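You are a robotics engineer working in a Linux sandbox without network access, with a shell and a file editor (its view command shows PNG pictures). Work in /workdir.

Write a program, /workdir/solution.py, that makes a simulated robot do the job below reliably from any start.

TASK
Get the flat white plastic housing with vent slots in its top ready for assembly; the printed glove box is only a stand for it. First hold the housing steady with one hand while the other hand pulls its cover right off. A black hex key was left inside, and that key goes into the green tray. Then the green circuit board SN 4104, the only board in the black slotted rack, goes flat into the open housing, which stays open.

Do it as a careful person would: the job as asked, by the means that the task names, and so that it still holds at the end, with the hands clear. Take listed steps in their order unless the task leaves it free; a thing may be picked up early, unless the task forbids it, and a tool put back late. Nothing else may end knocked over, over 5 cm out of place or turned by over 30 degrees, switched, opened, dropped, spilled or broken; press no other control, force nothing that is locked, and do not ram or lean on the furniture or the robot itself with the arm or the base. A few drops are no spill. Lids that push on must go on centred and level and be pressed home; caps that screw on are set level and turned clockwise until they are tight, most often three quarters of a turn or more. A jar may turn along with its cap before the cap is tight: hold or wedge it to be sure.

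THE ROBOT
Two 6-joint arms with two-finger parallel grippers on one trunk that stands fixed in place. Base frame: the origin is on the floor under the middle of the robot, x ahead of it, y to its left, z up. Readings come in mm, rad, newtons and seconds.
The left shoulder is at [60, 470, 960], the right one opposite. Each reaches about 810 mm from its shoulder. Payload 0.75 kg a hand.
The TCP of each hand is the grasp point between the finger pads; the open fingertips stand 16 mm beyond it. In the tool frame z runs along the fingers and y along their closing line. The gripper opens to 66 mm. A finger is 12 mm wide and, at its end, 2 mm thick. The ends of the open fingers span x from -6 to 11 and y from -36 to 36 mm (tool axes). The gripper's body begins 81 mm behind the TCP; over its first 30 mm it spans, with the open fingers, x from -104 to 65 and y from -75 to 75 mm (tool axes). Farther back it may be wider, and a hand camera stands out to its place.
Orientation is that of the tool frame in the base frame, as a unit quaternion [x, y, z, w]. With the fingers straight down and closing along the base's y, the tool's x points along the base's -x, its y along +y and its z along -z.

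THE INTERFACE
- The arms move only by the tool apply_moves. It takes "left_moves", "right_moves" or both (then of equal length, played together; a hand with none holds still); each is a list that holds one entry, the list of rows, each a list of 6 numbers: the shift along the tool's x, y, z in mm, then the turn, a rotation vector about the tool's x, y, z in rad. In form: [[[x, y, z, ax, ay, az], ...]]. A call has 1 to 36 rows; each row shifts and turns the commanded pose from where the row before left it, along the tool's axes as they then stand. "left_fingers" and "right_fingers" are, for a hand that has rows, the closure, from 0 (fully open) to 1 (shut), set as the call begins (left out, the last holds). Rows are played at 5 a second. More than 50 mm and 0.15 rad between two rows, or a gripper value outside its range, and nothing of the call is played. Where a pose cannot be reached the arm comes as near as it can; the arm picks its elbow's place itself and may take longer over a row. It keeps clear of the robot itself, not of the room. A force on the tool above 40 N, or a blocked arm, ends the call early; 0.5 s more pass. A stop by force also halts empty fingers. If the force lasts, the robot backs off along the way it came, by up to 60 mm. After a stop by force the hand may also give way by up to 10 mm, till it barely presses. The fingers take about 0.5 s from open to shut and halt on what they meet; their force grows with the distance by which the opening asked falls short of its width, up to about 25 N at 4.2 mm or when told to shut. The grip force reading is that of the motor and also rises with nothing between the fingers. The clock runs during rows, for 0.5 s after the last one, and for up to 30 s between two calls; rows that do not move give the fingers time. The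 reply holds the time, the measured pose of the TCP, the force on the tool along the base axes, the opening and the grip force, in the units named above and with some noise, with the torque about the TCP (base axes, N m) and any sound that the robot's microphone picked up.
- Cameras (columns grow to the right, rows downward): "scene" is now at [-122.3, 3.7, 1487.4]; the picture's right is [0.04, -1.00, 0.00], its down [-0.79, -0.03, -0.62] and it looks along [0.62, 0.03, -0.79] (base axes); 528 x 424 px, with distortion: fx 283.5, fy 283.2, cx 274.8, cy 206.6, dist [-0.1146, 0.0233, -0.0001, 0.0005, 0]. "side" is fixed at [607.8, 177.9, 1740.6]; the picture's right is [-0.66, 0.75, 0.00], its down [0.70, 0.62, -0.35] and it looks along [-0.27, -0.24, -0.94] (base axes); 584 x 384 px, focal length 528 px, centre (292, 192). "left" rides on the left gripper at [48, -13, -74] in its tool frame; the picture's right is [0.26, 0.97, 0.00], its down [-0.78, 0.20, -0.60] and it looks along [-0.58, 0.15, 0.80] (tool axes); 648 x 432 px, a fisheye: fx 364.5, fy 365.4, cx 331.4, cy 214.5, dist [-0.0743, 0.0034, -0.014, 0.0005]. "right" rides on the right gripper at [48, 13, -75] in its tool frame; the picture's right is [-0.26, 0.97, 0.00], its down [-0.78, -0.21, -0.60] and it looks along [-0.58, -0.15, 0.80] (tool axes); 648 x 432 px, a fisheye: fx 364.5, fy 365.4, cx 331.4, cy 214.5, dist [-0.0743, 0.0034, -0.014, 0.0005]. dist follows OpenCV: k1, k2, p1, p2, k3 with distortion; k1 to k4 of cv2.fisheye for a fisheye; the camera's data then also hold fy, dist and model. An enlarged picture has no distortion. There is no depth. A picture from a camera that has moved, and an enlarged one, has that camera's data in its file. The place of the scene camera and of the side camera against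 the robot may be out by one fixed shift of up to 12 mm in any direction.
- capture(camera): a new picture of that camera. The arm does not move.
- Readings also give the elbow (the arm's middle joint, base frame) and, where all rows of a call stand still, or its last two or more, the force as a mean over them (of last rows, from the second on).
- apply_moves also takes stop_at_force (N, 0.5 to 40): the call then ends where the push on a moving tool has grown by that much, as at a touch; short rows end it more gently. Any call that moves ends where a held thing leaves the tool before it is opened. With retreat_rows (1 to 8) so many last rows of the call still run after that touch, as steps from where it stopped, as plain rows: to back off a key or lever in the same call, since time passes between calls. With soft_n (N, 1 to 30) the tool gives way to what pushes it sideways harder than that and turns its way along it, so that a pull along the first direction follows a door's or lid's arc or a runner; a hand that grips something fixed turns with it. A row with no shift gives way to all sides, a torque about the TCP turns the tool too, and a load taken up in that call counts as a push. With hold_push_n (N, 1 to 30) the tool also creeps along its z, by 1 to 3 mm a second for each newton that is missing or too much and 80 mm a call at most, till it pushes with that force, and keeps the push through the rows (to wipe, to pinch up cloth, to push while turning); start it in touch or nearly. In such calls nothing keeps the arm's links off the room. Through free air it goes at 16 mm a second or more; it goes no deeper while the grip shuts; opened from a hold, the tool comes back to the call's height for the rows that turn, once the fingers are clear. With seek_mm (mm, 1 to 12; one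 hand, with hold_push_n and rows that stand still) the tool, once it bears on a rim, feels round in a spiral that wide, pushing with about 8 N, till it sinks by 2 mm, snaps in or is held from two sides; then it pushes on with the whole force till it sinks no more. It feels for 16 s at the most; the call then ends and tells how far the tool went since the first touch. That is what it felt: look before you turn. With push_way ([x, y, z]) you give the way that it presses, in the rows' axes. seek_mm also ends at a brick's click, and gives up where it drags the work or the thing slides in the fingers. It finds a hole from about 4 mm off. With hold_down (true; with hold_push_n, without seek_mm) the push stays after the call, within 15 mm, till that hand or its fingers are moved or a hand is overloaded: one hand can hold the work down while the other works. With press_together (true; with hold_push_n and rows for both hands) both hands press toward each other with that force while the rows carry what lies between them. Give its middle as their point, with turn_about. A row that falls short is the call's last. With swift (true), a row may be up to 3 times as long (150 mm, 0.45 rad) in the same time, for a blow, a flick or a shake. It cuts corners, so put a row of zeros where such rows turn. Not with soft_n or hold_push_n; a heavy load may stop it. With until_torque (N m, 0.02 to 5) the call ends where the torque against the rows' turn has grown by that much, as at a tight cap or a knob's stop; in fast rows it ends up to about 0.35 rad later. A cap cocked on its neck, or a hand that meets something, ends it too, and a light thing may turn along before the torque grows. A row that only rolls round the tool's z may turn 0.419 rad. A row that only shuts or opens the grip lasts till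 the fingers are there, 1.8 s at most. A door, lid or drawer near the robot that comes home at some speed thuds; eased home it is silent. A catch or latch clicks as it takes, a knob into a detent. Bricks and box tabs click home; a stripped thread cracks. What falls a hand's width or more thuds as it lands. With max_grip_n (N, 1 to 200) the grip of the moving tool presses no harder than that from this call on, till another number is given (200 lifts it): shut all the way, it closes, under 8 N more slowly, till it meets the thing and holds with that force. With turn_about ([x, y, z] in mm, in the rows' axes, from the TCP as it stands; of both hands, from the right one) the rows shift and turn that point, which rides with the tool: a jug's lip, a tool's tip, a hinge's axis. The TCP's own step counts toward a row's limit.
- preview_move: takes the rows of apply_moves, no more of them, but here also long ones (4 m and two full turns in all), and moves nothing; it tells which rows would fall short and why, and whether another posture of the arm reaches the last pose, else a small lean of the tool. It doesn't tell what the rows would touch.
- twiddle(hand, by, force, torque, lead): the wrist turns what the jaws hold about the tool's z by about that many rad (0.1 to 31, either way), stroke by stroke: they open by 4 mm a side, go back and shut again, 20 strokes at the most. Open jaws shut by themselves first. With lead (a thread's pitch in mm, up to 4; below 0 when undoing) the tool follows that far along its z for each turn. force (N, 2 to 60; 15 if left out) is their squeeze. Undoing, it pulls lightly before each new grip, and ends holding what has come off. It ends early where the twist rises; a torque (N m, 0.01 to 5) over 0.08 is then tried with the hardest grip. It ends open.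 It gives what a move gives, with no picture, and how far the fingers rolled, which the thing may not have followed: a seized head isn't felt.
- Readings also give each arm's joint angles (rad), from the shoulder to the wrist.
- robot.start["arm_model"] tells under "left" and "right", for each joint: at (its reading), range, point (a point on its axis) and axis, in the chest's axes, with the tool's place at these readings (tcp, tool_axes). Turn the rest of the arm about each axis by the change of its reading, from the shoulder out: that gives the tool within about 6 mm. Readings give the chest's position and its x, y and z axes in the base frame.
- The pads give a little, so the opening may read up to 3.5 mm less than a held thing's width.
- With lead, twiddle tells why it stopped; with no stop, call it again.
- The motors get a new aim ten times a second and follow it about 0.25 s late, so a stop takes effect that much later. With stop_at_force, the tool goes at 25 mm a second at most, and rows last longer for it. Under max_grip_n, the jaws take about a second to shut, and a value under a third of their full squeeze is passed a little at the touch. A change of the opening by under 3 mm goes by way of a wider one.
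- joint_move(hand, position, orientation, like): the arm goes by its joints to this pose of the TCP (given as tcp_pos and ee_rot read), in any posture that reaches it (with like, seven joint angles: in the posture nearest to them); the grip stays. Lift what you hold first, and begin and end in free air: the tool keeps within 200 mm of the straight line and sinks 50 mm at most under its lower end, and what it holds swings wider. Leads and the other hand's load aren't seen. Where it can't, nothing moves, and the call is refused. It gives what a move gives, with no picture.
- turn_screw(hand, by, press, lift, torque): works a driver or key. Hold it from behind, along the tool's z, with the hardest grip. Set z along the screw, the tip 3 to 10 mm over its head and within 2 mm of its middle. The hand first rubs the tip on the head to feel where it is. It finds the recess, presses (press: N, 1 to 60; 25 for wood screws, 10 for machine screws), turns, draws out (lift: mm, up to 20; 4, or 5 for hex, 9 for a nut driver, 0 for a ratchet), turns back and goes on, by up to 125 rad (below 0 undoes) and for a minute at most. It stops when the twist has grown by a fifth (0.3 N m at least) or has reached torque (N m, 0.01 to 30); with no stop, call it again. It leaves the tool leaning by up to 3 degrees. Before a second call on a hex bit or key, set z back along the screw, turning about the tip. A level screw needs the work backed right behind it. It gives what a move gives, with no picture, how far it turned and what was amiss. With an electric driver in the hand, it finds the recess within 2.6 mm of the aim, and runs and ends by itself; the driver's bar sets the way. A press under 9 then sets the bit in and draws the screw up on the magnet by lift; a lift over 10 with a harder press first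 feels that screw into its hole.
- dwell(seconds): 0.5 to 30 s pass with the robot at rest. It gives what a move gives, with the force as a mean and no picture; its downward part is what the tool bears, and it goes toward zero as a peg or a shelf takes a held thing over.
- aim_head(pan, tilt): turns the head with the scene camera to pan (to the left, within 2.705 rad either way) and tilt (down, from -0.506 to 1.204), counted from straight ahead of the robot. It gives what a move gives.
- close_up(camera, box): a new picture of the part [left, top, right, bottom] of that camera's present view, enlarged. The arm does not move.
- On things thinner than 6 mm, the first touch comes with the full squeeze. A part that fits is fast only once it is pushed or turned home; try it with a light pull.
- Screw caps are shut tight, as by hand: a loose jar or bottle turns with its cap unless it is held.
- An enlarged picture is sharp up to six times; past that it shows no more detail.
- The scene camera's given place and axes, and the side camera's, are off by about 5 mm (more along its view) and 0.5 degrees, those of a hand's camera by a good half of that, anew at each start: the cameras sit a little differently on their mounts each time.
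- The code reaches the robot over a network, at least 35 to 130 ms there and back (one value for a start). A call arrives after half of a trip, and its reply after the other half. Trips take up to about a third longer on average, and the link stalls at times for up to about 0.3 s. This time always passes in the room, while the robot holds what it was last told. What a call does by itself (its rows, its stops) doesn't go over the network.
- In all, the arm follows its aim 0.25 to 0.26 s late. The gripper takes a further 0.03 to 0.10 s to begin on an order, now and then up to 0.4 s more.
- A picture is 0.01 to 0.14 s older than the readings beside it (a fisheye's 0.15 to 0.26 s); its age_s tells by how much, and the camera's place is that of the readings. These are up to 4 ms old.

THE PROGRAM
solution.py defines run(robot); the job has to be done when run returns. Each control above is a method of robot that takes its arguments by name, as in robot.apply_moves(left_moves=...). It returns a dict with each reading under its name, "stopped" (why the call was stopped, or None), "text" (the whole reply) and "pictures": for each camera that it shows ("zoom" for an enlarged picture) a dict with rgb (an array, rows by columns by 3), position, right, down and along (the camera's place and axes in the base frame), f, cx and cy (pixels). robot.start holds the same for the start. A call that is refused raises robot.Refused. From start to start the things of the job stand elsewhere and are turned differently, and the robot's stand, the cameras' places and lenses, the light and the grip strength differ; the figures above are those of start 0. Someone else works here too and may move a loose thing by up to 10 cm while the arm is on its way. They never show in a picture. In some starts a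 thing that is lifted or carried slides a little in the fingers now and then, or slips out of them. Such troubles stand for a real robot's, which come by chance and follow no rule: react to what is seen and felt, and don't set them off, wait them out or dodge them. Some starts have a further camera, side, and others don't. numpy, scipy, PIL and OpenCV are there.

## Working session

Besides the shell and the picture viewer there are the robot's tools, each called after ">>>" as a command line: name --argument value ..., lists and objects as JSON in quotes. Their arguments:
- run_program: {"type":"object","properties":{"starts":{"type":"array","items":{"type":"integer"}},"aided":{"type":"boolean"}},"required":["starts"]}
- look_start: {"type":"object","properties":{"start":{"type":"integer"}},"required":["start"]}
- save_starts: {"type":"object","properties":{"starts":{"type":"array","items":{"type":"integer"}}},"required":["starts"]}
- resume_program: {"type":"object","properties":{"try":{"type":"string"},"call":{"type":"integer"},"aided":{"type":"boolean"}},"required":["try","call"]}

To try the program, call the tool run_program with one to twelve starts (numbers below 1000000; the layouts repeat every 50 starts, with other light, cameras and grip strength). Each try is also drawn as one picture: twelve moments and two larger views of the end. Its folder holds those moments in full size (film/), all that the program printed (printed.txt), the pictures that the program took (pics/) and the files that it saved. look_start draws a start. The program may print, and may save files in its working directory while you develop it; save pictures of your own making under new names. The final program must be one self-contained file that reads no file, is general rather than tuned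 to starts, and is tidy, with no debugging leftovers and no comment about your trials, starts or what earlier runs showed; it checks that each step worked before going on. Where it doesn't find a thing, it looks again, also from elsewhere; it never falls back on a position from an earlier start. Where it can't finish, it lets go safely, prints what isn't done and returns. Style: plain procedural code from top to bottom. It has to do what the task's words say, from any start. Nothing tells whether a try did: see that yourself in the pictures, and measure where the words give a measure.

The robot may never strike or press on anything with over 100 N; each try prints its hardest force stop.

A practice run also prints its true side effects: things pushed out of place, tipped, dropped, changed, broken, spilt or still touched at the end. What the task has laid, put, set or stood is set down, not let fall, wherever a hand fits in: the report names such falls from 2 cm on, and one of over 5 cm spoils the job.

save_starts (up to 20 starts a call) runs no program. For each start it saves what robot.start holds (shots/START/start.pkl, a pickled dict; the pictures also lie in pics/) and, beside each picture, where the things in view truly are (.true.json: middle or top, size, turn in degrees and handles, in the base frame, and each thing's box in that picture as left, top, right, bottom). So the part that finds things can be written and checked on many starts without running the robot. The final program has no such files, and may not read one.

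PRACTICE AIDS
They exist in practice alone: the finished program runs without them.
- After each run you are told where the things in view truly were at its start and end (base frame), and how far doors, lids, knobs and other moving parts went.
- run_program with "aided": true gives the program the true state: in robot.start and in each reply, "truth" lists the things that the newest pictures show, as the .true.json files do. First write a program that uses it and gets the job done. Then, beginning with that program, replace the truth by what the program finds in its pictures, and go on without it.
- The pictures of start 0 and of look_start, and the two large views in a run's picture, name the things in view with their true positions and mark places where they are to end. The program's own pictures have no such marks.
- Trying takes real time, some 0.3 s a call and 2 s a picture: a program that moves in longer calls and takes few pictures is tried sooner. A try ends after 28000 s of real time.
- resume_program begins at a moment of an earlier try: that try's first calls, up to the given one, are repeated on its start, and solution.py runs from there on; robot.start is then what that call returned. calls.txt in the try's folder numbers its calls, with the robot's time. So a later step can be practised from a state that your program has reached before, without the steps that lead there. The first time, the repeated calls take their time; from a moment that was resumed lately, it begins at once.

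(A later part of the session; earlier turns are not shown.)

```bash
cd /workdir && cat final_v1.py | sed -n 520,1080p
```

```text
        weight = 1 / (1 + (miss / spread) ** 2) ** 2
        change = np.linalg.solve(jacobian.T @ (jacobian * weight[:, None]) + np.diag(stiffness),
                                 jacobian.T @ (weight * miss) - stiffness * moved)
        moved += change
        frame = pose(Rotation.from_rotvec(change[:3]).as_matrix() @ frame[:3, :3], frame[:3, 3] + change[3:])
    return frame, miss


# How firmly a fit is held to its guess: in three turns, then in three shifts.
FREE = np.array([30, 30, 30, 1e-3, 1e-3, 1e-3])
HARDLY_TURNED = np.array([1e4, 1e4, 1e4, 0.05, 0.05, 0.05])
ON_THE_LEVEL = np.array([1e9, 1e9, 300, 0.05, 0.05, 1e5])
SHIFTED_ONLY = np.array([1e9, 1e9, 1e9, 0.05, 0.05, 1e5])


def fit_edges(camera, frame, edges, reaches, stiffness=FREE, either=False):
    """Refines a pose by its edges. Returns it with the share of the samples in view that lie on an edge."""
    for reach in reaches:
        pixels, across, seen = seek_edges(camera, frame, edges, reach, either)
        if seen.sum() < 12:
            return frame, 0.0
        per_mm = camera['f'] / norm(frame[:3, 3] - camera['pose'][:3, 3])
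        frame, miss = fit_pose(camera, frame, edges[seen, :3], pixels[seen], across[seen],
                               max(0.4, 0.25 * reach * per_mm), stiffness)
    in_view = np.all((pixels > 0) & (pixels < camera['grey'].shape[::-1]), axis=1)
    return frame, float((np.abs(miss) < max(1.0, 0.3 * per_mm)).sum() / max(in_view.sum(), 0.4 * len(edges)))


def contrast(camera, frame, edges, shifts, limit):
    """For each shift of the frame, the mean step in brightness over its edges."""
    sides = []
    for side in (1, -1):
        points = at(frame, edges[:, :3] + side * edges[:, 6:9])[None] + shifts[:, None]
        pixels = project(camera, points.reshape(-1, 3))
        sides.append(map_coordinates(camera['grey'], pixels.T[::-1], order=1, cval=np.nan).reshape(len(shifts), -1))
    return np.clip(np.nan_to_num(sides[0] - sides[1]), -limit / 3, limit).mean(1)


def ridges(view, scale, width):
    """How much brighter each pixel is than the ground beside it, for things narrower than width."""
    grey = cv2.GaussianBlur(view.astype(np.float32).min(2), (0, 0), 0.5 * scale)
    return cv2.morphologyEx(grey, cv2.MORPH_TOPHAT, disc(width * scale))


def match_boxes(camera, plane, half, scale, features, boxes, headings):
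    """Where on the plane a pattern of boxes (x0, x1, y0, y1, z, colour) matches the features best: score and pose."""
    layers = cv2.GaussianBlur(features(plan_view(camera, plane, half, scale, 'rgb'), scale), (0, 0), 1.5 * scale)
    sight = at(inv(plane), camera['pose'][:3, 3])
    results = []
    for angle in headings:
        corners = [np.array([[x0, y0, z], [x0, y1, z], [x1, y1, z], [x1, y0, z]]) @ turn(Z, angle).T
                   - z * sight / sight[2] for x0, x1, y0, y1, z, _ in boxes]
        middle = int((np.abs(corners).max() + 4) * scale)
        pattern = np.zeros((2 * middle + 1, 2 * middle + 1, *layers.shape[2:]), np.uint8)
        for box, points in zip(boxes, corners):
            cv2.fillConvexPoly(pattern, (16 * (points[:, 1::-1] * scale + middle)).astype(np.int32), box[5], shift=4)
        pattern = cv2.GaussianBlur(pattern.astype(np.float32), (0, 0), 1.5 * scale)
        scores = cv2.matchTemplate(layers, pattern, cv2.TM_CCOEFF_NORMED)
        scores[cv2.matchTemplate(layers, pattern, cv2.TM_CCOEFF) < 0.02 * pattern.var() * pattern.size] = 0
        cell = np.add(np.unravel_index(scores.argmax(), scores.shape), middle)
        results.append((scores.max(), pose(plane[:3, :3] @ turn(Z, angle), plan_points(plane, half, scale, cell)[0])))
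    return max(results, key=itemgetter(0))


# ---------------------------------------------------------------- the hand's own fingers

FINGER_EDGES = np.vstack([line for side in (-1, 1) for line in (
    edge([-6.1, side * 33.2, -4], [-17, side * 36.05, -36], [-0.5, -0.8 * side, 0], 2),
    edge([5.45, side * 36, -3], [10, side * 45.25, -25], [0.7, 0, 0.7], 2),
    edge([-3, side * 32.95, 0], [3, side * 32.95, 0], [0, -0.9 * side, 0.4], 1.5))])


def calibrate_mount(hand, picture):
    """Sets the camera's place on the hand by where the open fingers show. Tells whether they showed well."""
    camera = dict(picture, pose=ARMS[hand]['mount'], grey=60 * np.log(picture['grey'] + 15))
    steps = np.arange(-8, 8.1, 0.8)
    shifts = np.array([[a, b, c] for a in steps for b in steps for c in np.arange(-9, 9.1, 1.5)])
    shifts = shifts @ camera['pose'][:3, :3].T
    fingers = pose(origin=shifts[contrast(camera, pose(), FINGER_EDGES, shifts, 30).argmax()])
    fingers, share = fit_edges(camera, fingers, FINGER_EDGES, (1.5, 1, 0.7), HARDLY_TURNED)
    if share > 0.85:
        ARMS[hand]['mount'] = inv(fingers) @ camera['pose']
    return share > 0.85


# ---------------------------------------------------------------- the cover

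# The housing's frame is that of the shut cover's top, with x away from the robot; heights are counted from there.
HALF_DEPTH, HALF_WIDTH, WALL = 64.0, 71.5, 4.0
TRAY_HALF, TRAY_HEIGHT, TRAY_FLOOR, RACK_HEIGHT = 72.0, 25.0, 4.0, 60.0
RIM_Z, FLOOR_Z, STAND_Z, BENCH_Z = -6.0, -30.0, -34.0, -100.0
SLOT_ENDS = np.array([[x, y, 0] for y in np.arange(-30, 31, 6) for x in (-5, 45)])
SLOT_EDGES = np.vstack([rectangle(-5, 45, y - 1, y + 1, 0, -1, 6, 2) for y in SLOT_ENDS[::2, 1]])
COVER_EDGES = np.vstack([SLOT_EDGES, rectangle(-63.5, 63.5, -71, 71, -0.7, 1, 4, 6)])


def find_slot_ends(camera, plane, half, scale=2):
    """The ends of eleven evenly spaced thin dark bars on a bright ground, or None."""
    view = cv2.GaussianBlur(plan_view(camera, plane, half, scale), (0, 0), 0.45 * scale)
    ground = cv2.morphologyEx(view, cv2.MORPH_CLOSE, disc(5 * scale))
    for level in (0.06, 0.03, 0.1, 0.015):
        dark = (ground - view > level * ground) & (ground > 90)
        _, labels, stats, _ = cv2.connectedComponentsWithStats(dark.astype(np.uint8))
        bars = []
        for label in np.flatnonzero((stats[:, 4] > 30 * scale ** 2) & (stats[:, 4] < 300 * scale ** 2)):
            cells = np.argwhere(labels == label)
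            spread, ways = np.linalg.eigh(np.cov(cells.T / scale))
            way = ways[:, 1] * np.sign(ways[0, 1] + 1e-9)
            along = (cells - cells.mean(0)) @ way
            if 36 < np.ptp(along) / scale < 68 and spread[0] < 2.2:
                bars.append(plan_points(plane, half, scale, cells.mean(0) + np.outer([along.min(), along.max()], way)))
        for bar in bars:
            way = unit(bar[1] - bar[0])
            offsets = np.mean(bars, 1) - bar.mean(0)
            aside = offsets @ np.cross(plane[:3, 2], way)
            row = np.flatnonzero((np.abs(offsets @ way) < 12) & (aside > -1) & (aside < 78))
            row = row[np.argsort(aside[row])]
            if len(row) == 11 and np.ptp(np.diff(aside[row])) < 2.5:
                return np.array(bars)[row].reshape(-1, 3)
    return None


def find_cover(camera, guess, half=140):
    """The pose of the middle of the cover's top, by its vent slots and outline, or None."""
    ends = find_slot_ends(camera, guess, half)
    if ends is None:
        return None
    way = unit((ends[1::2] - ends[::2]).mean(0))
    axes = np.column_stack([way, np.cross(guess[:3, 2], way), guess[:3, 2]])
    cover = pose(axes, ends.mean(0) - axes @ SLOT_ENDS.mean(0))
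    cover, _ = fit_pose(camera, cover, np.tile(SLOT_ENDS, (2, 1)), np.tile(project(camera, ends), (2, 1)),
                        np.repeat(np.eye(2), len(ends), 0), 1e3, FREE * 10)
    cover, share = fit_edges(camera, cover, SLOT_EDGES, (2, 1.2))
    return fit_edges(camera, cover, COVER_EDGES, (2.5, 1.5, 1))[0] if share > 0.4 else None


# ---------------------------------------------------------------- the open housing

def rim_outline(inset, inside):
    """The edges of the housing's outline with its round corners, drawn in by inset."""
    x, y, radius = HALF_DEPTH - 8, HALF_WIDTH - 8, 8 - inset
    corners = [[*np.sign(way) * [x, y, 0] + radius * way + Z * RIM_Z, *np.cross(Z, way), *-inside * way]
               for way in compass(24)[1::2]]
    return np.vstack([rectangle(-x - radius, x + radius, -y - radius, y + radius, RIM_Z, inside, 3, radius), corners])


RIM_EDGES = np.vstack([rim_outline(0.3, 1), rim_outline(WALL, -1)])
RIGHT_WALL_EDGES = edge([-52, WALL - HALF_WIDTH, RIM_Z], [52, WALL - HALF_WIDTH, RIM_Z], -Y)


def find_right_wall(camera, housing, stiffness=ON_THE_LEVEL):
    """The housing's pose by the inner edge of the wall that the pushed cover has laid bare, or None."""
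    edges = RIGHT_WALL_EDGES
    shifts = np.outer(np.arange(-10, 10.1, 0.5), housing[:3, 1])
    housing = shifted(housing, shifts[contrast(camera, housing, edges, shifts, 60).argmax()])
    housing, share = fit_edges(camera, housing, edges, (2.5, 1.5, 1), stiffness + [0, 0, 0, 1e3, 0, 0])
    return housing if share > 0.35 else None


def blue_print(view):
    """Where a picture shows the blue print of the glove box."""
    tones = np.log(cv2.GaussianBlur(view.astype(np.float32), (0, 0), 0.7) + 20)
    tones -= np.percentile(tones, 90, axis=(0, 1))
    return ((tones[..., 2] - tones[..., :2].max(2) > 0.1) & (tones[..., 2] > -0.5)).astype(np.float32)


def match_rim(camera, guess, slack):
    """Where near the guess, in its plane, the edges match a white rim with no print inside best: score and pose."""
    colours = plan_view(camera, shifted(guess, Z * RIM_Z), slack + 100, 1, 'rgb')
    view, prints = colours.mean(2), blue_print(colours)
    slopes = np.dstack(np.gradient(cv2.GaussianBlur(np.maximum(view, 0.8 * np.percentile(view, 98)), (0, 0), 0.9)))
    matches = []
    for angle in np.arange(-12, 12.1, 1.5) if slack > 20 else (-1.5, 0, 1.5):
        scores, points = 0, RIM_EDGES.reshape(-1, 3, 3) @ turn(Z, angle).T
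        for point, _, bright in points:
            row, column = (point[:2] + 100).astype(int)
            steps = slopes[row:row + 2 * slack + 1, column:column + 2 * slack + 1] @ bright[:2]
            scores = scores + np.clip(steps, -3, 3) + steps * (1.5 if abs(bright[0] * bright[1]) > 0.25 else 0.3)
        outline = cv2.convexHull((0.95 * points[:, 0, 1::-1] + 100).astype(np.int32))
        inside = cv2.fillConvexPoly(np.zeros((200, 200), np.float32), outline, 1)
        scores = scores / len(points) - np.minimum(cv2.matchTemplate(prints, inside, cv2.TM_CCORR) / 60, 1.5)
        scores = scores * np.where(norm(np.indices(scores.shape) - slack, axis=0) < 16, 1, 0.8)
        shift = np.subtract(np.unravel_index(scores.argmax(), scores.shape), slack)
        matches.append((scores.max(), guess @ pose(turn(Z, angle), [*shift, 0])))
    return max(matches, key=itemgetter(0))


def find_rim(camera, guess):
    """A score and the open housing's pose, level and at the height of the guess."""
    score, housing = match_rim(camera, guess, 110)
    return score, fit_edges(camera, housing, RIM_EDGES, (1.5, 1.2, 1), ON_THE_LEVEL)[0]


def find_rim_close_by(camera, guess):
    """The open housing's full pose within 15 mm of the guess, or None where its rim doesn't show clearly."""
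    fits = [fit_edges(camera, match_rim(camera, shifted(guess, Z * rise), 15)[1], RIM_EDGES, (2, 1.5, 1))
            for rise in range(-9, 10, 3)]
    scores = [share * contrast(camera, housing, RIM_EDGES, np.zeros((1, 3)), 25)[0] for housing, share in fits]
    return fits[np.argmax(scores)][0] if max(scores) > 7 else None


# ---------------------------------------------------------------- the key, the tray and room on the bench

# The key's origin is on its long arm, beside the centre of mass; x runs to that arm's end and y along the short one.
KEY_ARMS = np.array([[[-22, 0, 0], [55, 0, 0]], [[-34, 12, 0], [-34, 30, 0]]])
KEY_ENDS = np.vstack([edge([58, -1, 0], [58, 1, 0], X, 0.7), edge([-35, 32.5, 0], [-33, 32.5, 0], Y, 0.7)])
KEY_BEND = [[-27, 0.5, 0], [-30, 2, 0], [-32, 4, 0], [-33.5, 7, 0]]
KEY_LINE = np.vstack([np.linspace([55, 0, 0], [-24, 0, 0], 33), KEY_BEND, np.linspace([-34, 10, 0], [-34, 30, 0], 9)])
KEY_MIDDLE = np.array([10.5, 15, 0])
CLEAR_FIT, DOUBTFUL_FIT = 0.95, 1.4


def fit_key(camera, guess):
    """The key's pose within some mm of the guess, at the same height and lean, or None."""
    eye = at(inv(guess), camera['pose'][:3, 3])
    across = [unit(np.cross(end - start, eye - start)) for start, end in KEY_ARMS]
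    edges = np.vstack([KEY_ENDS] + [edge(*(arm + 2.7 * side * way), side * way, step)
                                    for arm, way, step in zip(KEY_ARMS, across, (3, 2)) for side in (-1, 1)])
    camera = dict(camera, grey=camera['rgb'].max(2).astype(np.float32))
    shifts = np.array(list(product(range(-8, 9), range(-8, 9), [0.0])))
    key = shifted(guess, shifts[contrast(camera, guess, edges, shifts, 40).argmax()])
    key, share = fit_edges(camera, key, edges, (4, 3, 2, 1.5), ON_THE_LEVEL)
    lines = (at(key, np.linspace(*KEY_ARMS[0], 15) + aside * across[0]) for aside in (0, -7, 7))
    body, *sides = (np.median(map_coordinates(camera['grey'], project(camera, line).T[::-1], order=1))
                    for line in lines)
    return key if share > 0.45 and min(sides) > 1.3 * body + 10 else None


def dark_bars(camera, plane, within, level=0.68, scale=2):
    """Each thin dark shape of about the key's size: its pixels, and the ends of its straight part on the plane."""
    half = within + 60
    view = cv2.GaussianBlur(plan_view(camera, plane, half, scale, 'rgb').max(2).astype(np.float32), (0, 0), 1)
    ground = cv2.morphologyEx(view, cv2.MORPH_CLOSE, disc(12 * scale))
    dark = (view < level * ground).astype(np.uint8)
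    _, labels, stats, _ = cv2.connectedComponentsWithStats(dark)
    depth = cv2.distanceTransform(cv2.morphologyEx(dark, cv2.MORPH_CLOSE, disc(2 * scale)), cv2.DIST_L2, 5)
    spine = (depth > cv2.dilate(depth, disc(3)) - 0.6) & (depth > scale)
    for label in np.flatnonzero((stats[:, 4] > 200 * scale ** 2) & (stats[:, 4] < 1500 * scale ** 2)):
        points = plan_points(pose(), half, scale, np.argwhere((labels == label) & spine))
        if len(points) < 60 or np.abs(points.mean(0)).max() > within:
            continue
        bands = []
        for angle in range(180):
            aside = points @ turn(Z, angle) @ Y
            counts = np.convolve(np.bincount((2 * (aside - aside.min())).astype(int)), np.ones(5))
            bands.append((counts.max(), angle, aside.min() + counts.argmax() / 2 - 0.75))
        _, angle, middle = max(bands)
        along, aside, _ = (points @ turn(Z, angle)).T
        along = along[np.abs(aside - middle) < 3]
        if 45 < np.ptp(along) < 130 and len(along) > 0.4 * len(points):
            ends = at(plane @ pose(turn(Z, angle)), [[along.min(), middle, 0], [along.max(), middle, 0]])
            yield project(camera, at(plane, points[::1 + len(points) // 250])), ends


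def shape_misses(key, shapes):
    """How far (mm) the key's middle line lies from the dark shapes (camera, pixels), and they from it."""
    gaps = [cdist(pixels, project(camera, at(key, KEY_LINE))) * norm((key - camera['pose'])[:3, 3]) / camera['f']
< truncated lines 258-284 >
...om_rotvec(change[:3] / 30).as_matrix(), change[3:])

    fit = least_squares(lambda change: shape_misses(moved(change), shapes), np.zeros(6), loss='soft_l1', max_nfev=30)
    return fit.fun.mean(), moved(fit.x)


def find_fallen_key(camera, other, plane, within):
    """By two pictures from different places, poses of a key at any height and lean, each after its miss."""
    fits = []
    pairs = (pair for level in (0.68, 0.6)
             for pair in product(dark_bars(camera, plane, within, level), dark_bars(other, plane, within, level)))
    for (pixels, ends), (other_pixels, other_ends) in pairs:
        eyes, shapes = np.array([camera['pose'], other['pose']])[:, :3, 3], [(camera, pixels), (other, other_pixels)]
        other_ends = other_ends if (ends[1] - ends[0]) @ (other_ends[1] - other_ends[0]) > 0 else other_ends[::-1]
        ends = np.array([eyes[0] + rays[0] * np.linalg.lstsq(rays.T, eyes[1] - eyes[0], rcond=None)[0][0]
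                         for rays in np.stack([ends, other_ends], 1) - eyes])
        miss, key = min((settle_key(guess, shapes) for guess in key_guesses(ends, shapes, range(0, 360, 30))[:4]),
                        key=itemgetter(0))
        if abs(key[2, 0]) < 0.12 and abs(key[2, 1]) < 0.42:
            key = pose(Rotation.align_vectors([Z * key[2, 2]], [key[:3, 2]])[0].as_matrix() @ key[:3, :3], key[:3, 3])
        if miss < DOUBTFUL_FIT and abs(key[2, 3] - plane[2, 3]) < 90 and fit_key(camera, key) is not None:
            fits.append((miss, key))
            if miss < CLEAR_FIT:
                break
    return fits


def greenness(view):
    red, green, blue = cv2.GaussianBlur(view.astype(np.float32), (0, 0), 1).transpose(2, 0, 1)
    return (green - np.maximum(red, blue)) / (green + 20)


def find_tray(camera, plane, half):
    """The pose of the middle of the green tray's rim, taken to lie in the plane, or None."""
    green = greenness(plan_view(camera, plane, half, 1, 'rgb')) > 0.2
    green = cv2.morphologyEx(cv2.medianBlur(green.astype(np.uint8), 5), cv2.MORPH_CLOSE, disc(27))
    _, labels, stats, _ = cv2.connectedComponentsWithStats(green)
    for label in 1 + np.argsort(-stats[1:, 4])[:3]:
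        middle, size, angle = cv2.minAreaRect(np.argwhere(labels == label))
        if 120 < min(size) and max(size) < 195 and stats[label, 4] > 11000:
            return pose(plane[:3, :3] @ turn(Z, angle), plan_points(plane, half, 1, middle)[0])
    return None


def green_around(camera, place, radius):
    """Whether the tray's green shows all round a place, wherever the black fingers and key don't hide it."""
    view = plan_view(camera, pose(origin=place), radius, 1, 'rgb')
    open_view = (view.max(2) > 95) & (norm(np.indices(view.shape[:2]) - radius, axis=0) < radius)
    return open_view.mean() > 0.3 and (greenness(view) > 0.2)[open_view].mean() > 0.93


def bench_room(camera, plane, half, scale):
    """For each cell of the plan view, how far the bare bench reaches round it. The plane's origin is on the bench."""
    view = cv2.GaussianBlur(plan_view(camera, plane, half, scale, 'rgb').astype(np.float32), (0, 0), 2.5 * scale)
    smooth = (cv2.morphologyEx(np.log(view + 20), cv2.MORPH_GRADIENT, disc(3)).max(2) < 0.06) & (view.min(2) > 50)
    smooth = cv2.morphologyEx(smooth.astype(np.uint8), cv2.MORPH_OPEN, disc(10 * scale))
    _, labels = cv2.connectedComponents(smooth, connectivity=4)
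    near = norm(np.indices(smooth.shape) / scale - half, axis=0) < 220
    bench = labels == np.bincount(labels[near & (smooth > 0)], minlength=2).argmax()
    bench = cv2.morphologyEx(bench.astype(np.uint8), cv2.MORPH_CLOSE, disc(14 * scale))
    return cv2.distanceTransform(np.pad(bench, 1), cv2.DIST_L2, 5)[1:-1, 1:-1] / scale


# ---------------------------------------------------------------- the circuit board

# The board's half sizes and the parts on it by which it is known, from the middle of its top.
BOARD_DEPTH, BOARD_WIDTH, BOARD_THICKNESS = 55.0, 62.5, 1.6
BOARD_OUTLINE = rectangle(-BOARD_DEPTH, BOARD_DEPTH, -BOARD_WIDTH, BOARD_WIDTH, 0, 1, 4, 9)
SHIELDS = [(-46.1, -15.7, y - 17.06, y + 17.06) for y in (-22, 18.06)]
SHIELD_WINDOWS = [(x, x + 12.05, y, y + 13.9) for x0, _, y0, _ in SHIELDS
                  for x in (x0 + 2.1, x0 + 16.25) for y in (y0 + 2.1, y0 + 18.1)]
LABEL = (-10.8, -1.6, -40.1, -9.9)
CAN_EDGES = np.array([[x + 3.2 * way[0], y + 3.2 * way[1], 11, *np.cross(Z, way), *-way]
                      for x, y in ((12, 36), (35, 43), (15, -46)) for way in compass(8)])
BOARD_EDGES = np.vstack([BOARD_OUTLINE, CAN_EDGES, rectangle(*LABEL, 0, 1, 3, 1.5)]
                        + [rectangle(*shield, 3.8, 1, 3, 2) for shield in SHIELDS]
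                        + [rectangle(*window, 3.8, -1, 4, 3) for window in SHIELD_WINDOWS])
BOARD_BOXES = ([(*shield, 4, (200, 0)) for shield in SHIELDS] + [(*window, 4, (0, 0)) for window in SHIELD_WINDOWS]
               + [(*LABEL, 0, (150, 0)), (-32, -8, 45, 54, 5, (200, 0)),
                  (3, 19, 7.5, 16.5, 8, (0, 250)), (4.5, 21.5, -10, -2, 8, (0, 250))])


def board_features(view, scale):
    """Two layers: how far each pixel is part of something narrow and bright, and how yellow it is."""
    red, green, blue = view.astype(np.float32).transpose(2, 0, 1)
    yellow = np.clip((np.minimum(red, green) - blue) / (green + 30) - 0.15, 0, 0.35) / 0.35
    return np.dstack([2 * np.minimum(ridges(view, scale, 13), 100), 250 * yellow])


def find_board(camera, guess, half, rises=(0,), headings=range(0, 360, 8), stiffness=FREE):
    """The pose of the middle of the board's top, by its shield frames, label and yellow capacitors, or None."""
    def match(planes, half, scale, headings):
        return max((match_boxes(camera, plane, half, scale, board_features, BOARD_BOXES, headings) for plane in planes),
                   key=itemgetter(0))

    _, board = match([guess @ pose(origin=Z * rise) for rise in rises], half, 0.8, headings)
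    sight = (board[:3, 3] - camera['pose'][:3, 3]) / 30
    score, board = match([shifted(board, step * sight) for step in range(-2, 3)], 90, 1.2, range(-4, 5, 2))
    either = np.arange(len(BOARD_EDGES)) < len(BOARD_OUTLINE)
    fits = [fit_edges(camera, board, BOARD_EDGES, (2.5, 2.5, 2, 1.2, 1.2), stiffness, either)]
    for lean in (24, 12, 9, 9, 6, 6, 4) if stiffness is FREE and score > 0.38 else ():
        if fits[-1][1] > 0.8:
            break
        leaning = [board @ pose(turn(axis, angle)) for axis in (X, Y) for angle in (-lean, lean)] + [board]
        better = match([shifted(plane, lean / 9 * step * sight) for plane in leaning for step in (-1, -0.5, 0, 0.5, 1)],
                       90, 1, np.linspace(-lean, lean, 2 * (lean // 8) + 3))
        if better[0] > score + 0.002:
            score, board = better
            fits.append(fit_edges(camera, board, BOARD_EDGES, (2.5, 2.5, 2, 1.2, 1.2), stiffness, either))
    board, share = max(fits, key=itemgetter(1))
    return board if score > 0.4 and share > 0.3 else None


# ---------------------------------------------------------------- looking round

def set_up(robot):
    STATE.update(robot=robot, reply=robot.start, popped=False, top=shoulder('left')[2] - 35, surveyed=False, cover=None,
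                 key_fell=False, failed_grips=[],
                 lenses={name: as_camera(picture) for name, picture in robot.start['pictures'].items()})
    for hand in SIDE:
        joints = read_joints(hand)
        ARMS[hand] = dict(order=joints + JOINT_SAG, aim=joints, way=np.zeros(6, int), stiction=np.zeros(2),
                          loaded=False, stopped=False, closure=0.0,
                          mount=inv(read_pose(hand)) @ STATE['lenses'][hand]['pose'])
        forget_errors(hand)


def park(hand):
    """Takes the hand aside and up, out of the scene camera's view of the work."""
    home = pose(pointing(0, 90), [230, -560 * SIDE[hand], 1120])
    if norm(tip(hand) - home[:3, 3]) > 30:
        travel(hand, home)


def check_camera(hand):
    """The hand's camera looks at its open fingers, from further places if the ground behind them is too dark."""
    park(hand)
    brightest = 0
    for ahead, inward in ((0, 0), (40, -60), (40, 90), (80, 200)):
        move(hand, pose(pointing(0, 90), [230 + ahead, (inward - 560) * SIDE[hand], 1120]), width=OPENING)
        picture = capture(hand)
        brightest = np.maximum(brightest, picture['grey'])
        if calibrate_mount(hand, dict(picture, grey=brightest)):
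            break
    park(hand)


def scene_close_up(centre, radius):
    """Turns the head to a place and enlarges it."""
    way = centre - STATE['lenses']['scene']['pose'][:3, 3]
    STATE['robot'].aim_head(pan=float(np.arctan2(way[1], way[0])), tilt=float(np.arctan2(-way[2], norm(way[:2]))))
    capture('scene')
    return close_up('scene', centre, radius)


def survey_shut_housing():
    """Enlarges the brightest patches within reach till one shows the vent slots. Returns the housing's pose."""
    plane = pose(origin=[430, 0, shoulder('left')[2] - 60])
    for head_tilt in (0.85, 0.7, 1.0, 0.85):
        STATE['robot'].aim_head(pan=0.0, tilt=head_tilt)
        whiteness = cv2.blur(plan_view(capture('scene'), plane, 300, 0.25, 'rgb').min(2).astype(np.float32), (24, 24))
        whiteness -= 0.3 * norm(np.indices(whiteness.shape) - len(whiteness) / 2, axis=0)
        for _ in range(6):
            cell = np.unravel_index(whiteness.argmax(), whiteness.shape)
            guess = pose(origin=plan_points(plane, 300, 0.25, np.array(cell))[0])
            cover = find_cover(scene_close_up(guess[:3, 3], 140), guess)
            if cover is not None:
                camera = scene_close_up(cover[:3, 3], 110)
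                closer = find_cover(camera, levelled(cover))
                cover = cover if closer is None else closer
                if not STATE['surveyed']:
                    STATE.update(top=cover[2, 3], surveyed=True)
                sight = (cover - camera['pose'])[:3, 3]
                return shifted(levelled(cover), sight * (STATE['top'] - cover[2, 3]) / sight[2])
            cv2.circle(whiteness, cell[::-1], 28, 0, -1)
    raise RuntimeError('the housing with its vent slots is not in sight')


def survey_open_housing():
    """The open housing's pose by the scene camera, whose view the hands must leave free."""
    guess, found = STATE['housing'], []
    for ahead in (0, -30, 30):
        found.append(find_rim(scene_close_up(at(guess, [ahead, 0, 0]), 180), guess))
        score, housing = max(found, key=itemgetter(0))
        if score > 3.5:
            break
    if score < 1:
        raise RuntimeError('the open housing is not in sight')
    STATE['housing'] = housing
    return housing


def survey_tray(housing):
    """The tray's pose by the scene camera, sought to the left of the housing and then all over the bench."""
    for aside, half in ((270, 260), (100, 520)):
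        plane = shifted(housing, [0, aside, BENCH_Z + 0.7 * TRAY_HEIGHT])
        tray = find_tray(scene_close_up(plane[:3, 3], half), plane, half)
        if tray is not None:
            return shifted(tray, Z * 0.3 * TRAY_HEIGHT)
    raise RuntimeError('the green tray is not in sight')


def survey_board(housing):
    """The board's pose by the scene camera, sought in the housing and then ever more widely, and the picture.

    The picture has a further layer that marks what is black, like the rack, or close to black.
    """
    searches = [([0, 0, FLOOR_Z], 110, (0, 20), (-4, 0, 4, 176, 180, 184))]
    searches += [([30, aside, BENCH_Z + RACK_HEIGHT / 2], 300, (0,), range(0, 360, 8)) for aside in (-290, -100, -480)]
    for shift, half, rises, headings in searches:
        plane = shifted(housing, shift)
        camera = scene_close_up(plane[:3, 3], min(half, 280))
        board = find_board(camera, plane, half, rises, headings)
        if board is not None and BENCH_Z - 18 < board[2, 3] - STATE['top'] < 40:
            black = cv2.erode(camera['grey'], disc(7)) < 0.55 * np.percentile(camera['grey'], 75)
            return levelled(board) if tilt(board) < 5 else board, dict(camera, black=black)
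    raise RuntimeError('the circuit board is not in sight')


def view_poses(hand, axes, target, floor):
    """Hand poses with these axes, above floor, from which the camera sees the target past the fingers."""
    for aside in (0, -14, 14, -26, 26):
        for ahead in (17, 10, 26, 36):
            for distance in (200, 170, 150, 230, 260):
                sight = axes @ unit([-np.tan(np.radians(ahead)), np.tan(np.radians(aside - 7 * SIDE[hand])), 1])
                view = pose(axes, target - distance * sight - axes @ ARMS[hand]['mount'][:3, 3])
                if view[2, 3] > floor:
                    yield view


def go_to_view(hand, axes, target, floor, width=OPENING, load=NOTHING):
    for reach in (570, FULL_REACH - 6):
        view = first_reachable(hand, view_poses(hand, axes[:3, :3], target, floor), reach)
        if view is not None:
            return travel(hand, view, width, load)
    raise RuntimeError(f'the {hand} hand cannot get a view of {target.round()}')


def wall_axes(pitch, lean):
    """Fingers astride a wall that runs along x, dipping by pitch in its plane and leaning across it; camera on top."""
    return turn(X, lean) @ pointing(0, pitch, 180)


def lowest_corner(axes):
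    """How far the lower corner of a fingertip hangs under its middle."""
    return 4.85 * abs(axes[2, 0])


def housing_boxes(housing, thing, margin=3):
    """What the hand has to keep out of: for a thing in the housing its walls, else all of it and its stand."""
    top = RIM_Z + margin
    if np.all(np.abs((inv(housing) @ thing)[:2, 3]) < [HALF_DEPTH, HALF_WIDTH]):
        x, y = HALF_DEPTH - WALL - margin, HALF_WIDTH - WALL - margin
        return [(housing, -x - 25, -x, -y, y, top), (housing, x, x + 25, -y, y, top),
                (housing, -x - 25, x + 25, -y - 25, -y, top), (housing, -x - 25, x + 25, y, y + 25, top),
                (housing, -400, 400, -400, 400, STAND_Z + margin)]
    x, y = HALF_DEPTH + margin, HALF_WIDTH + margin
    return [(housing, -x, x, -y, y, top), (housing, -x - 10, x + 10, -y - 60, y + 60, STAND_Z)]


def obstacles(housing, thing, over_stand):
    """The housing or its walls, its stand with a margin over it, and the bench."""
    return housing_boxes(housing, thing)[:-1] + [(STATE['home'], -66, 66, -112, 112, STAND_Z + over_stand),
                                                 (housing, -999, 999, -999, 999, BENCH_Z - 10)]


# ---------------------------------------------------------------- taking the cover off

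BRACE_AXES = pointing(-90, 33, 180)
SLIDE = 28


def look_at_cover(hand, axes, guess):
    """The cover's pose as the hand sees it with these axes, or None."""
    radius = 110
    for _ in range(4):
        go_to_view(hand, axes, at(guess, [10, 0, 0]), STATE['top'] + 45)
        seen = find_cover(close_up(hand, guess[:3, 3], radius), guess, radius + 30)
```

```bash
cd /workdir && cat final_v1.py | sed -n 1080,1460p
```

```text
        seen = find_cover(close_up(hand, guess[:3, 3], radius), guess, radius + 30)
        if seen is not None and radius == 110 and norm((seen - guess)[:2, 3]) < 35:
            return seen
        guess, radius = (guess, 220) if seen is None else (pose(guess, [*seen[:2, 3], STATE['top']]), 110)
    return None


def sight_shut_housing(hand, axes, housing):
    """Calibrates the arm on the shut housing, whose place the scene camera tells. Returns the housing's pose."""
    forget_errors(hand)
    for limit in (30, 60, 60):
        seen = look_at_cover(hand, axes, housing)
        if seen is not None and norm((seen - housing)[:2, 3]) < limit:
            calibrate(hand, seen, housing)
            return housing
        park(hand)
        housing = survey_shut_housing()
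    raise RuntimeError(f'the {hand} camera does not find the cover')


def brace(housing):
    """Sets both left fingertips against the housing's left wall, under the cover. Returns their place."""
    target = housing @ pose(BRACE_AXES, [0, HALF_WIDTH + 3, STAND_Z + 7.5])
    move('left', shifted(target, [0, 18, 22]), width=56)
    move('left', shifted(target, [0, 8, 1]), 10, 2.5)
    move('left', target, 5, [3, 1.5, 1.5])
    return target[:3, 3]


def withdraw_brace():
    shift_hand('left', [0, 30, 2], 10)
    shift_hand('left', [0, 10, 70])


def push_axes(housing):
    """The most upright axes in which the right hand easily pushes the cover's edge."""
    options = [housing @ pose(wall_axes(pitch, lean), [0, -HALF_WIDTH - 10, 0])
               for lean in (0, 8, 16, 24, 32) for pitch in (80, 70, 60, 50, 45)]
    for reach in (535, 555, 580):
        option = first_reachable('right', options, reach, [25 * Y])
        if option is not None:
            return option[:3, :3]
    raise RuntimeError('the housing is out of reach')


def approach_edge(cover, axes, height):
    """Sets the right fingertips before the cover's right edge, height above the rim. Returns the pose of the touch."""
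    touch = pose(axes, at(cover, [0, -HALF_WIDTH, RIM_Z + height + lowest_corner(axes)]) - 4 * Y)
    move('right', shifted(touch, [0, -16, 25]), width=3)
    move('right', shifted(touch, [0, -12, 0]), 8, [4, 3, 1.5])
    move('right', shifted(touch, [0, -3, 0]), 4, [3, 2, 0.9])
    return touch


def unlatch(touch, braced):
    """Pushes the cover's edge, with the left hand holding against it. Tells whether the fingertips got on."""
    outward = unit((touch[:3, 3] - shoulder('right')) * [1, 1, 0])
    yielding = unit(Y - 0.7 * outward * outward[1])
    for _ in range(16):
        advance = tip('right') - touch[:3, 3]
        if advance[1] > 9 or lag('right')[1] > 22:
            break
        nudge('right', 2.5 * yielding - X * np.clip(0.6 * advance[0], -1.5, 1.5))
        given = (tip('left') - braced) * [1, 1, 0]
        if norm(given) > 1.2:
            nudge('left', np.clip(-0.7 * given, -2, 2))
    got_on = (tip('right') - touch[:3, 3])[1] > 9
    if not got_on:
        shift_hand('right', -3 * Y)
    move('left', pose(aimed_pose('left'), braced + 20 * Y), 5)
    return got_on


def slide_cover(housing, touch, distance, expected):
    """Pushes the loose cover along the rim, then looks. Returns the poses of the housing and the cover."""
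    if distance:
        move('right', shifted(touch, Y * distance), 3, [6, 2.5, 6])
    shift_hand('right', [0, -4, 0])
    shift_hand('right', [0, -3, 50])
    cover = look_at_cover('right', wall_grip(housing), shifted(housing, Y * expected))
    if cover is None:
        raise RuntimeError('the right camera does not find the cover')
    bare = find_right_wall(close_up('right', housing[:3, 3], 110), housing)
    if STATE['popped']:
        return housing if bare is None else bare, cover
    return cover if bare is None or overhang(bare, cover) < SLIDE - 8 else bare, cover


def wall_grip(housing, depth=13):
    """The right hand's pose astride the housing's right wall."""
    options = [housing @ pose(wall_axes(pitch, lean), [-25, WALL / 2 - HALF_WIDTH, RIM_Z - depth])
               for lean, pitch in ((0, 80), (0, 70), (0, 60), (3, 60), (4, 52), (5, 45), (5, 40))]
    for reach in (550, 570, 590):
        grip = first_reachable('right', options, reach, [25 * Z])
        if grip is not None:
            return shifted(grip, Z * lowest_corner(grip))
    raise RuntimeError("the housing's wall is out of reach")


def overhang(housing, cover):
    """How far the cover stands out to the left of the housing."""
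    return (inv(housing) @ cover)[1, 3]


def loosen_cover():
    """Unlatches the cover against the left hand and slides it aside. Notes where it and the housing then lie."""
    height = 2.5
    for _ in range(6):
        housing = survey_shut_housing()
        home = sight_shut_housing('left', housing[:3, :3] @ BRACE_AXES, housing)
        braced, axes = brace(home), push_axes(home)
        housing = sight_shut_housing('right', axes, survey_shut_housing())
        if norm((housing - home)[:2, 3]) < 10:
            STATE.setdefault('home', home)
            touch = approach_edge(housing, axes, height)
            distance = SLIDE * unlatch(touch, braced)
            housing, cover = slide_cover(housing, touch, distance, distance)
            for _ in range(3):
                if 8 < overhang(housing, cover) < SLIDE - 5:
                    touch = approach_edge(pose(cover, [*cover[:2, 3], STATE['top']]), axes, height)
                    housing, cover = slide_cover(housing, touch, SLIDE + 1 - overhang(housing, cover), SLIDE)
            if overhang(housing, cover) > 15:
                STATE.update(housing=housing, cover=cover)
                return
            height += -2 if distance else 2
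        withdraw_brace()
        park('right')
    raise RuntimeError('the cover does not come loose')


def hold_housing(housing):
    """Pinches the bare right wall, after a look from close by. Returns the housing's pose."""
    for _ in range(4):
        travel('right', shifted(wall_grip(housing), Z * 36), 12)
        seen = find_right_wall(close_up('right', at(housing, [-10, -HALF_WIDTH, RIM_Z]), 60), housing, SHIFTED_ONLY)
        housing = housing if seen is None else seen
        grip = wall_grip(housing)
        move('right', shifted(grip, Z * 22), 8, [4, 1.2, 3])
        move('right', grip, 5)
        if tip('right')[2] < grip[2, 3] + 8 and 0.3 < set_fingers('right', 0) < WALL + 3:
            return housing
        set_fingers('right', 12)
        shift_hand('right', Z * 25)
    raise RuntimeError("the right hand gets no hold of the housing's wall")


def cover_rest(spot, azimuth, depth, slope, pitch, width, back=0):
    """The left hand's pose under the near edge of the cover, whose far edge is on the bench and which slopes so."""
    axes, way, length = pointing(azimuth, pitch, 90), turn(Z, azimuth) @ X, 2 * HALF_WIDTH - depth
    edge_place = spot + way * (HALF_WIDTH - back) + turn(Z, azimuth) @ turn(Y, slope) @ [-length, 0, 0] + 2 * Z
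    return pose(axes, edge_place + axes[:, 1] * np.sign(axes[2, 1]) * width / 2)


def laying_poses(spot, azimuth, depth):
    """The left hand's way in laying the cover down: above the spot, with the far edge down, and then open."""
    touch = cover_rest(spot, azimuth, depth, 32, 32, 3)
    return [pose(pointing(azimuth, 16, 90), touch[:3, 3] + Z * 80), touch,
            *(cover_rest(spot, azimuth, depth, slope, pitch, OPENING, back)
              for slope, pitch, back in ((11, 46, 0), (1, 62, 8), (0.5, 70, 40)))]


def choose_cover_spot(tray, housing, half=380, scale=0.5):
    """A bare place on the bench, no nearer to its front edge than the tray or the housing, and the hand's azimuth."""
    plane = pose(origin=tray[:3, 3] - Z * TRAY_HEIGHT)
    room = bench_room(scene_close_up(plane[:3, 3] + 100 * Y, half), plane, half, scale)
    front = (min(tray[0, 3], housing[0, 3]) - 5 - plane[0, 3] + half) * scale
    cells = np.argwhere(room[::5, ::5] > 85) * 5
    cells = cells[cells[:, 0] > front]
    spots, rooms = plan_points(plane, half, scale, cells), room[tuple(cells.T)]
    costs = np.abs(norm(spots - plane[:3, 3], axis=1) - 235) - 4 * np.minimum(rooms, 125) - 30 * np.minimum(rooms, 98)
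    for least_room in (50, 0):
        for index in np.argsort(costs):
            for azimuth in (-90, -75, -60, -45, -30, -15, 0):
                behind = cells[index] - 170 * scale * turn(Z, azimuth)[:2, 0]
                free = behind[0] < front or map_coordinates(room, behind[:, None], order=0)[0] >= least_room
                if free and strain('left', *laying_poses(spots[index], azimuth, 15)) < 50:
                    return spots[index], azimuth
    raise RuntimeError('there is no room on the bench for the cover')


def holds_cover():
    return 2.5 < opening('left') < 9


def pull_cover(housing):
    """Pinches the cover's overhang with the left hand and pulls it off. Returns how deep it is held, or None."""
    for _ in range(4):
        cover = look_at_cover('left', BRACE_AXES, STATE['cover'])
        if cover is None or cover[2, 3] < STATE['top'] - 15 or tilt(cover) > 15:
            return None
        STATE['cover'], depth = cover, np.clip(overhang(housing, cover) - 5, 10, 20)
        pinch = cover @ pose(pointing(-90, 8, 90), [0, HALF_WIDTH - depth, -3])
        travel('left', shifted(pinch, [0, depth + 30, 50]), width=30)
        move('left', shifted(pinch, [0, depth + 12, 0]), 12, 3)
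        move('left', pinch, 6, 3)
        set_fingers('left', 0)
        for pull, step in (([0, 25, 8], 5), ([0, 60, 45], 8), ([0, 150, 55], 15)):
            if holds_cover():
                move('left', shifted(pinch, pull), step)
        if holds_cover():
            return depth
        set_fingers('left', 30)
        withdraw_brace()
    raise RuntimeError('the left hand gets no hold of the cover')


def lay_cover(spot, azimuth, depth):
    """Sets the far edge on the bench, then lowers the near edge on the lower finger and draws that out."""
    corners = np.array([[x, 0, z] for x in (-HALF_DEPTH, HALF_DEPTH) for z in (0, 2 * HALF_WIDTH - depth)])
    above, touch, *lowering = laying_poses(spot, azimuth, depth)
    travel('left', above, load=corners, step=15)
    move('left', shifted(touch, Z * 25), 12, 3)
    move('left', touch, 5)
    for width in (14, 30, OPENING):
        set_fingers('left', width, 2)
    for frame in lowering:
        press_to('left', frame, 5)
    shift_hand('left', Z * 120, 25)


def release_housing(housing):
    """Draws the housing a little toward the arm that would otherwise have to stretch, and lets it go."""
    home = STATE['home'][:3, 3]
    right, left = (norm((home - shoulder(hand))[:2]) for hand in ('right', 'left'))
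    wanted = (np.clip(right - 630, 0, 36) * unit([-0.45, -0.9, 0]) if right > left
              else np.clip(left - 640, 0, 36) * unit([-0.45, 0.9, 0]))
    shift = (home + wanted - housing[:3, 3]) * [1, 1, 0]
    if norm(wanted) > 8 or norm(shift) > 20:
        press_to('right', shifted(hand_pose('right'), shift), 4)
        STATE['housing'] = shifted(housing, shift)
    set_fingers('right', 14)
    shift_hand('right', Z * 50, 10)


def open_housing():
    """Takes the cover off the held housing and lays it on the bench. Tells whether the housing is open."""
    if STATE['cover'] is None:
        loosen_cover()
    housing = hold_housing(STATE['housing'])
    grip = tip('right')
    withdraw_brace()
    park('left')
    spot, azimuth = choose_cover_spot(survey_tray(housing), housing)
    depth = pull_cover(housing)
    if depth is not None:
        lay_cover(spot, azimuth, depth)
    release_housing(shifted(housing, (tip('right') - grip) * [1, 1, 0]))
    park('left')
    park('right')
    cover = find_cover(scene_close_up(STATE['housing'][:3, 3], 140), STATE['housing'])
    return cover is None or cover[2, 3] < STATE['top'] - 15


# ---------------------------------------------------------------- the hex key

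def look_into_housing(hand, axes, housing):
    """A picture of the open housing with the hand in these axes. Calibrates the arm on the rim, if that shows well."""
    go_to_view(hand, axes, at(housing, [0, 0, -15]), STATE['top'] + 40)
    camera = close_up(hand, housing[:3, 3], 105)
    seen = find_rim_close_by(camera, housing)
    if seen is not None:
        calibrate(hand, seen, housing)
    return placed(hand, camera)


KEY_SQUEEZE, CLEARANCE = 9, 11
STEP_ASIDE = np.array([35, 58, 0])
# Places to grip: the point, the axis that the key runs along there, and how doubtful the place is.
KEY_PLACES = [((x, 0, 0), 0, abs(x) / 3) for x in (0, 12, -14, 26, 40)] + [((-34, 24, 0), 1, 20)]
TURNING_GRIPS = sorted((40 - x + 3 * (pitch - 51), (x, 0, 0), 0, 180, pitch, 0, 20)
                       for x in (26, 33, 40) for pitch in (51, 54, 57))


def key_grips(upright):
    """The ways to grip the key, the surest first. An upright hand is free to turn it round."""
    return sorted((doubt + 1.5 * abs(skew) + 2 * abs(lean) + 2 * (20 - width)
                   + (abs(pitch - 90) if upright else ((pitch - 75) / 6) ** 2),
                   place, axis, back + skew, pitch, lean, width) for place, axis, doubt in KEY_PLACES
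                  for back in (0, 180) for skew in (0, 10, -10, 20, -20) for lean in (0, 10, -10)
                  for pitch in (49, 52, 60, 70, 80, 90, 100, 110, 120, 128) for width in (20, 14))


def tray_boxes(tray, margin=3):
    inner, outer = TRAY_HALF - 3 - margin, TRAY_HALF + 3 + margin
    return [(tray @ pose(turn(Z, angle)), inner, outer, -outer, outer, margin) for angle in range(0, 360, 90)]


def key_grip(key, boxes, options):
    """The easiest pose for the left hand astride an arm of the key and clear of the boxes: cost, pose and opening."""
    best = (np.inf, None, None)
    for cost, place, axis, azimuth, pitch, lean, width in options:
        if cost > best[0]:
            break
        arm = key[:3, axis]
        axes = turn(arm, lean) @ pointing(np.degrees(np.arctan2(arm[1], arm[0])) + azimuth, pitch, 180)
        grip = pose(axes, at(key, place) + Z * (lowest_corner(axes) + abs(axes[2, 1]) * width / 2 - 2.5))
        cost += 15 * intrusion(at(grip, hand_points(width)), boxes)
        cost += (strain('left', grip, shifted(grip, Z * 70)) / 10) ** 2 if cost < best[0] else 0
        best = (cost, grip, width) if cost < best[0] else best
    return best


def lies_flat(key):
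    return abs(key[2, 2]) > 0.99


def upside_down(key):
    return key[2, 2] * STATE['key_face'] < 0


def turning_grip(key, boxes):
    """A low grip from the left on a key that is to be turned over and lies ready for that: cost, pose and opening."""
    ready = upside_down(key) and lies_flat(key) and key[1, 0] > 0.6
    return key_grip(key, boxes, TURNING_GRIPS if ready else ())


def looking_down(place, aside):
    """Axes in which the left hand easily looks at a place."""
    options = [pose(pointing(aside - 90, pitch, 180), place + [0, 50, 60]) for pitch in (70, 60, 50, 40)]
    easy = first_reachable('left', options, 570)
    return options[-1] if easy is None else easy


def look_from_two_places(place, aside):
    """Poses of a key near the place, however it lies, each after its miss."""
    axes = [pointing(aside - 90, pitch, 180) for pitch in (70, 60, 50, 42, 35)]
    options = [pose(each, place + each @ [20, -48, -back]) for each in axes for back in (180, 150)]
    view = first_reachable('left', options, extras=[each @ STEP_ASIDE for each in axes[::4]])
    if view is None:
        return []
    travel('left', view, OPENING)
    camera = close_up('left', place, 135)
    shift_hand('left', view[:3, :3] @ STEP_ASIDE)
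    return find_fallen_key(camera, close_up('left', place, 135), pose(origin=place), 85)


def look_for_key(housing, tray):
    """The key's pose. It is sought in the housing, in the tray and between them, then before and behind them."""
    fits = []
    for aside, ahead in ((0, 0), (30, 0), (-25, 0), (0, -110), (0, 110)):
        camera = look_into_housing('left', looking_down(housing[:3, 3], aside), housing)
        key = None if 'key_face' in STATE else find_key(camera, shifted(housing, Z * FLOOR_Z), HALF_WIDTH - 10)
        if key is not None:
            return key
        for place in np.linspace(housing[:3, 3], tray[:3, 3], 4) + [ahead, 0, -20]:
            fits = sorted(fits + look_from_two_places(place, aside), key=itemgetter(0))
            if fits and fits[0][0] < (DOUBTFUL_FIT if ahead else CLEAR_FIT):
                return fits[0][1]
    raise RuntimeError('the key is not in sight')


def pick_key(key, grip, width, housing):
    """Lifts the key in a light grip, after a look from close by. Tells whether the hand holds it."""
    hover = shifted(grip, Z * 45 + grip[:3, 1] * at(inv(grip) @ key, KEY_ARMS[0].mean(0))[1])
    rise = rise_over(at(hover, hand_points()) - 6 * Z, obstacles(housing, key, 3))
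    travel('left', shifted(hover, Z * rise), OPENING)
    seen = fit_key(close_up('left', key[:3, 3], 70), key)
    if seen is None:
        return False
    STATE['key_fell'] = True
    grip = seen @ inv(key) @ grip
    move('left', shifted(grip, Z * (34 + rise)), width=width)
    move('left', shifted(grip, Z * 14), 8, 2)
    if lower_onto('left', grip, 10) < 10:
        move('left', hand_pose('left'))
        set_fingers('left', 0, 7, max_grip_n=KEY_SQUEEZE)
    shift_hand('left', Z * (RIM_Z - FLOOR_Z + CLEARANCE - 2), 6)
    return holds_key()


def holds_key():
    return 1.5 < opening('left') < 9


def look_at_tray(axes, tray, housing, load):
    """The tray's pose as the left hand sees it, and the picture."""
    for _ in range(3):
        go_to_view('left', axes, tray[:3, 3], STATE['top'] - 5, None, load)
        camera = close_up('left', tray[:3, 3], 200)
        guess, tray = tray, find_tray(camera, pose(origin=tray[:3, 3]), 200)
        if tray is None:
```

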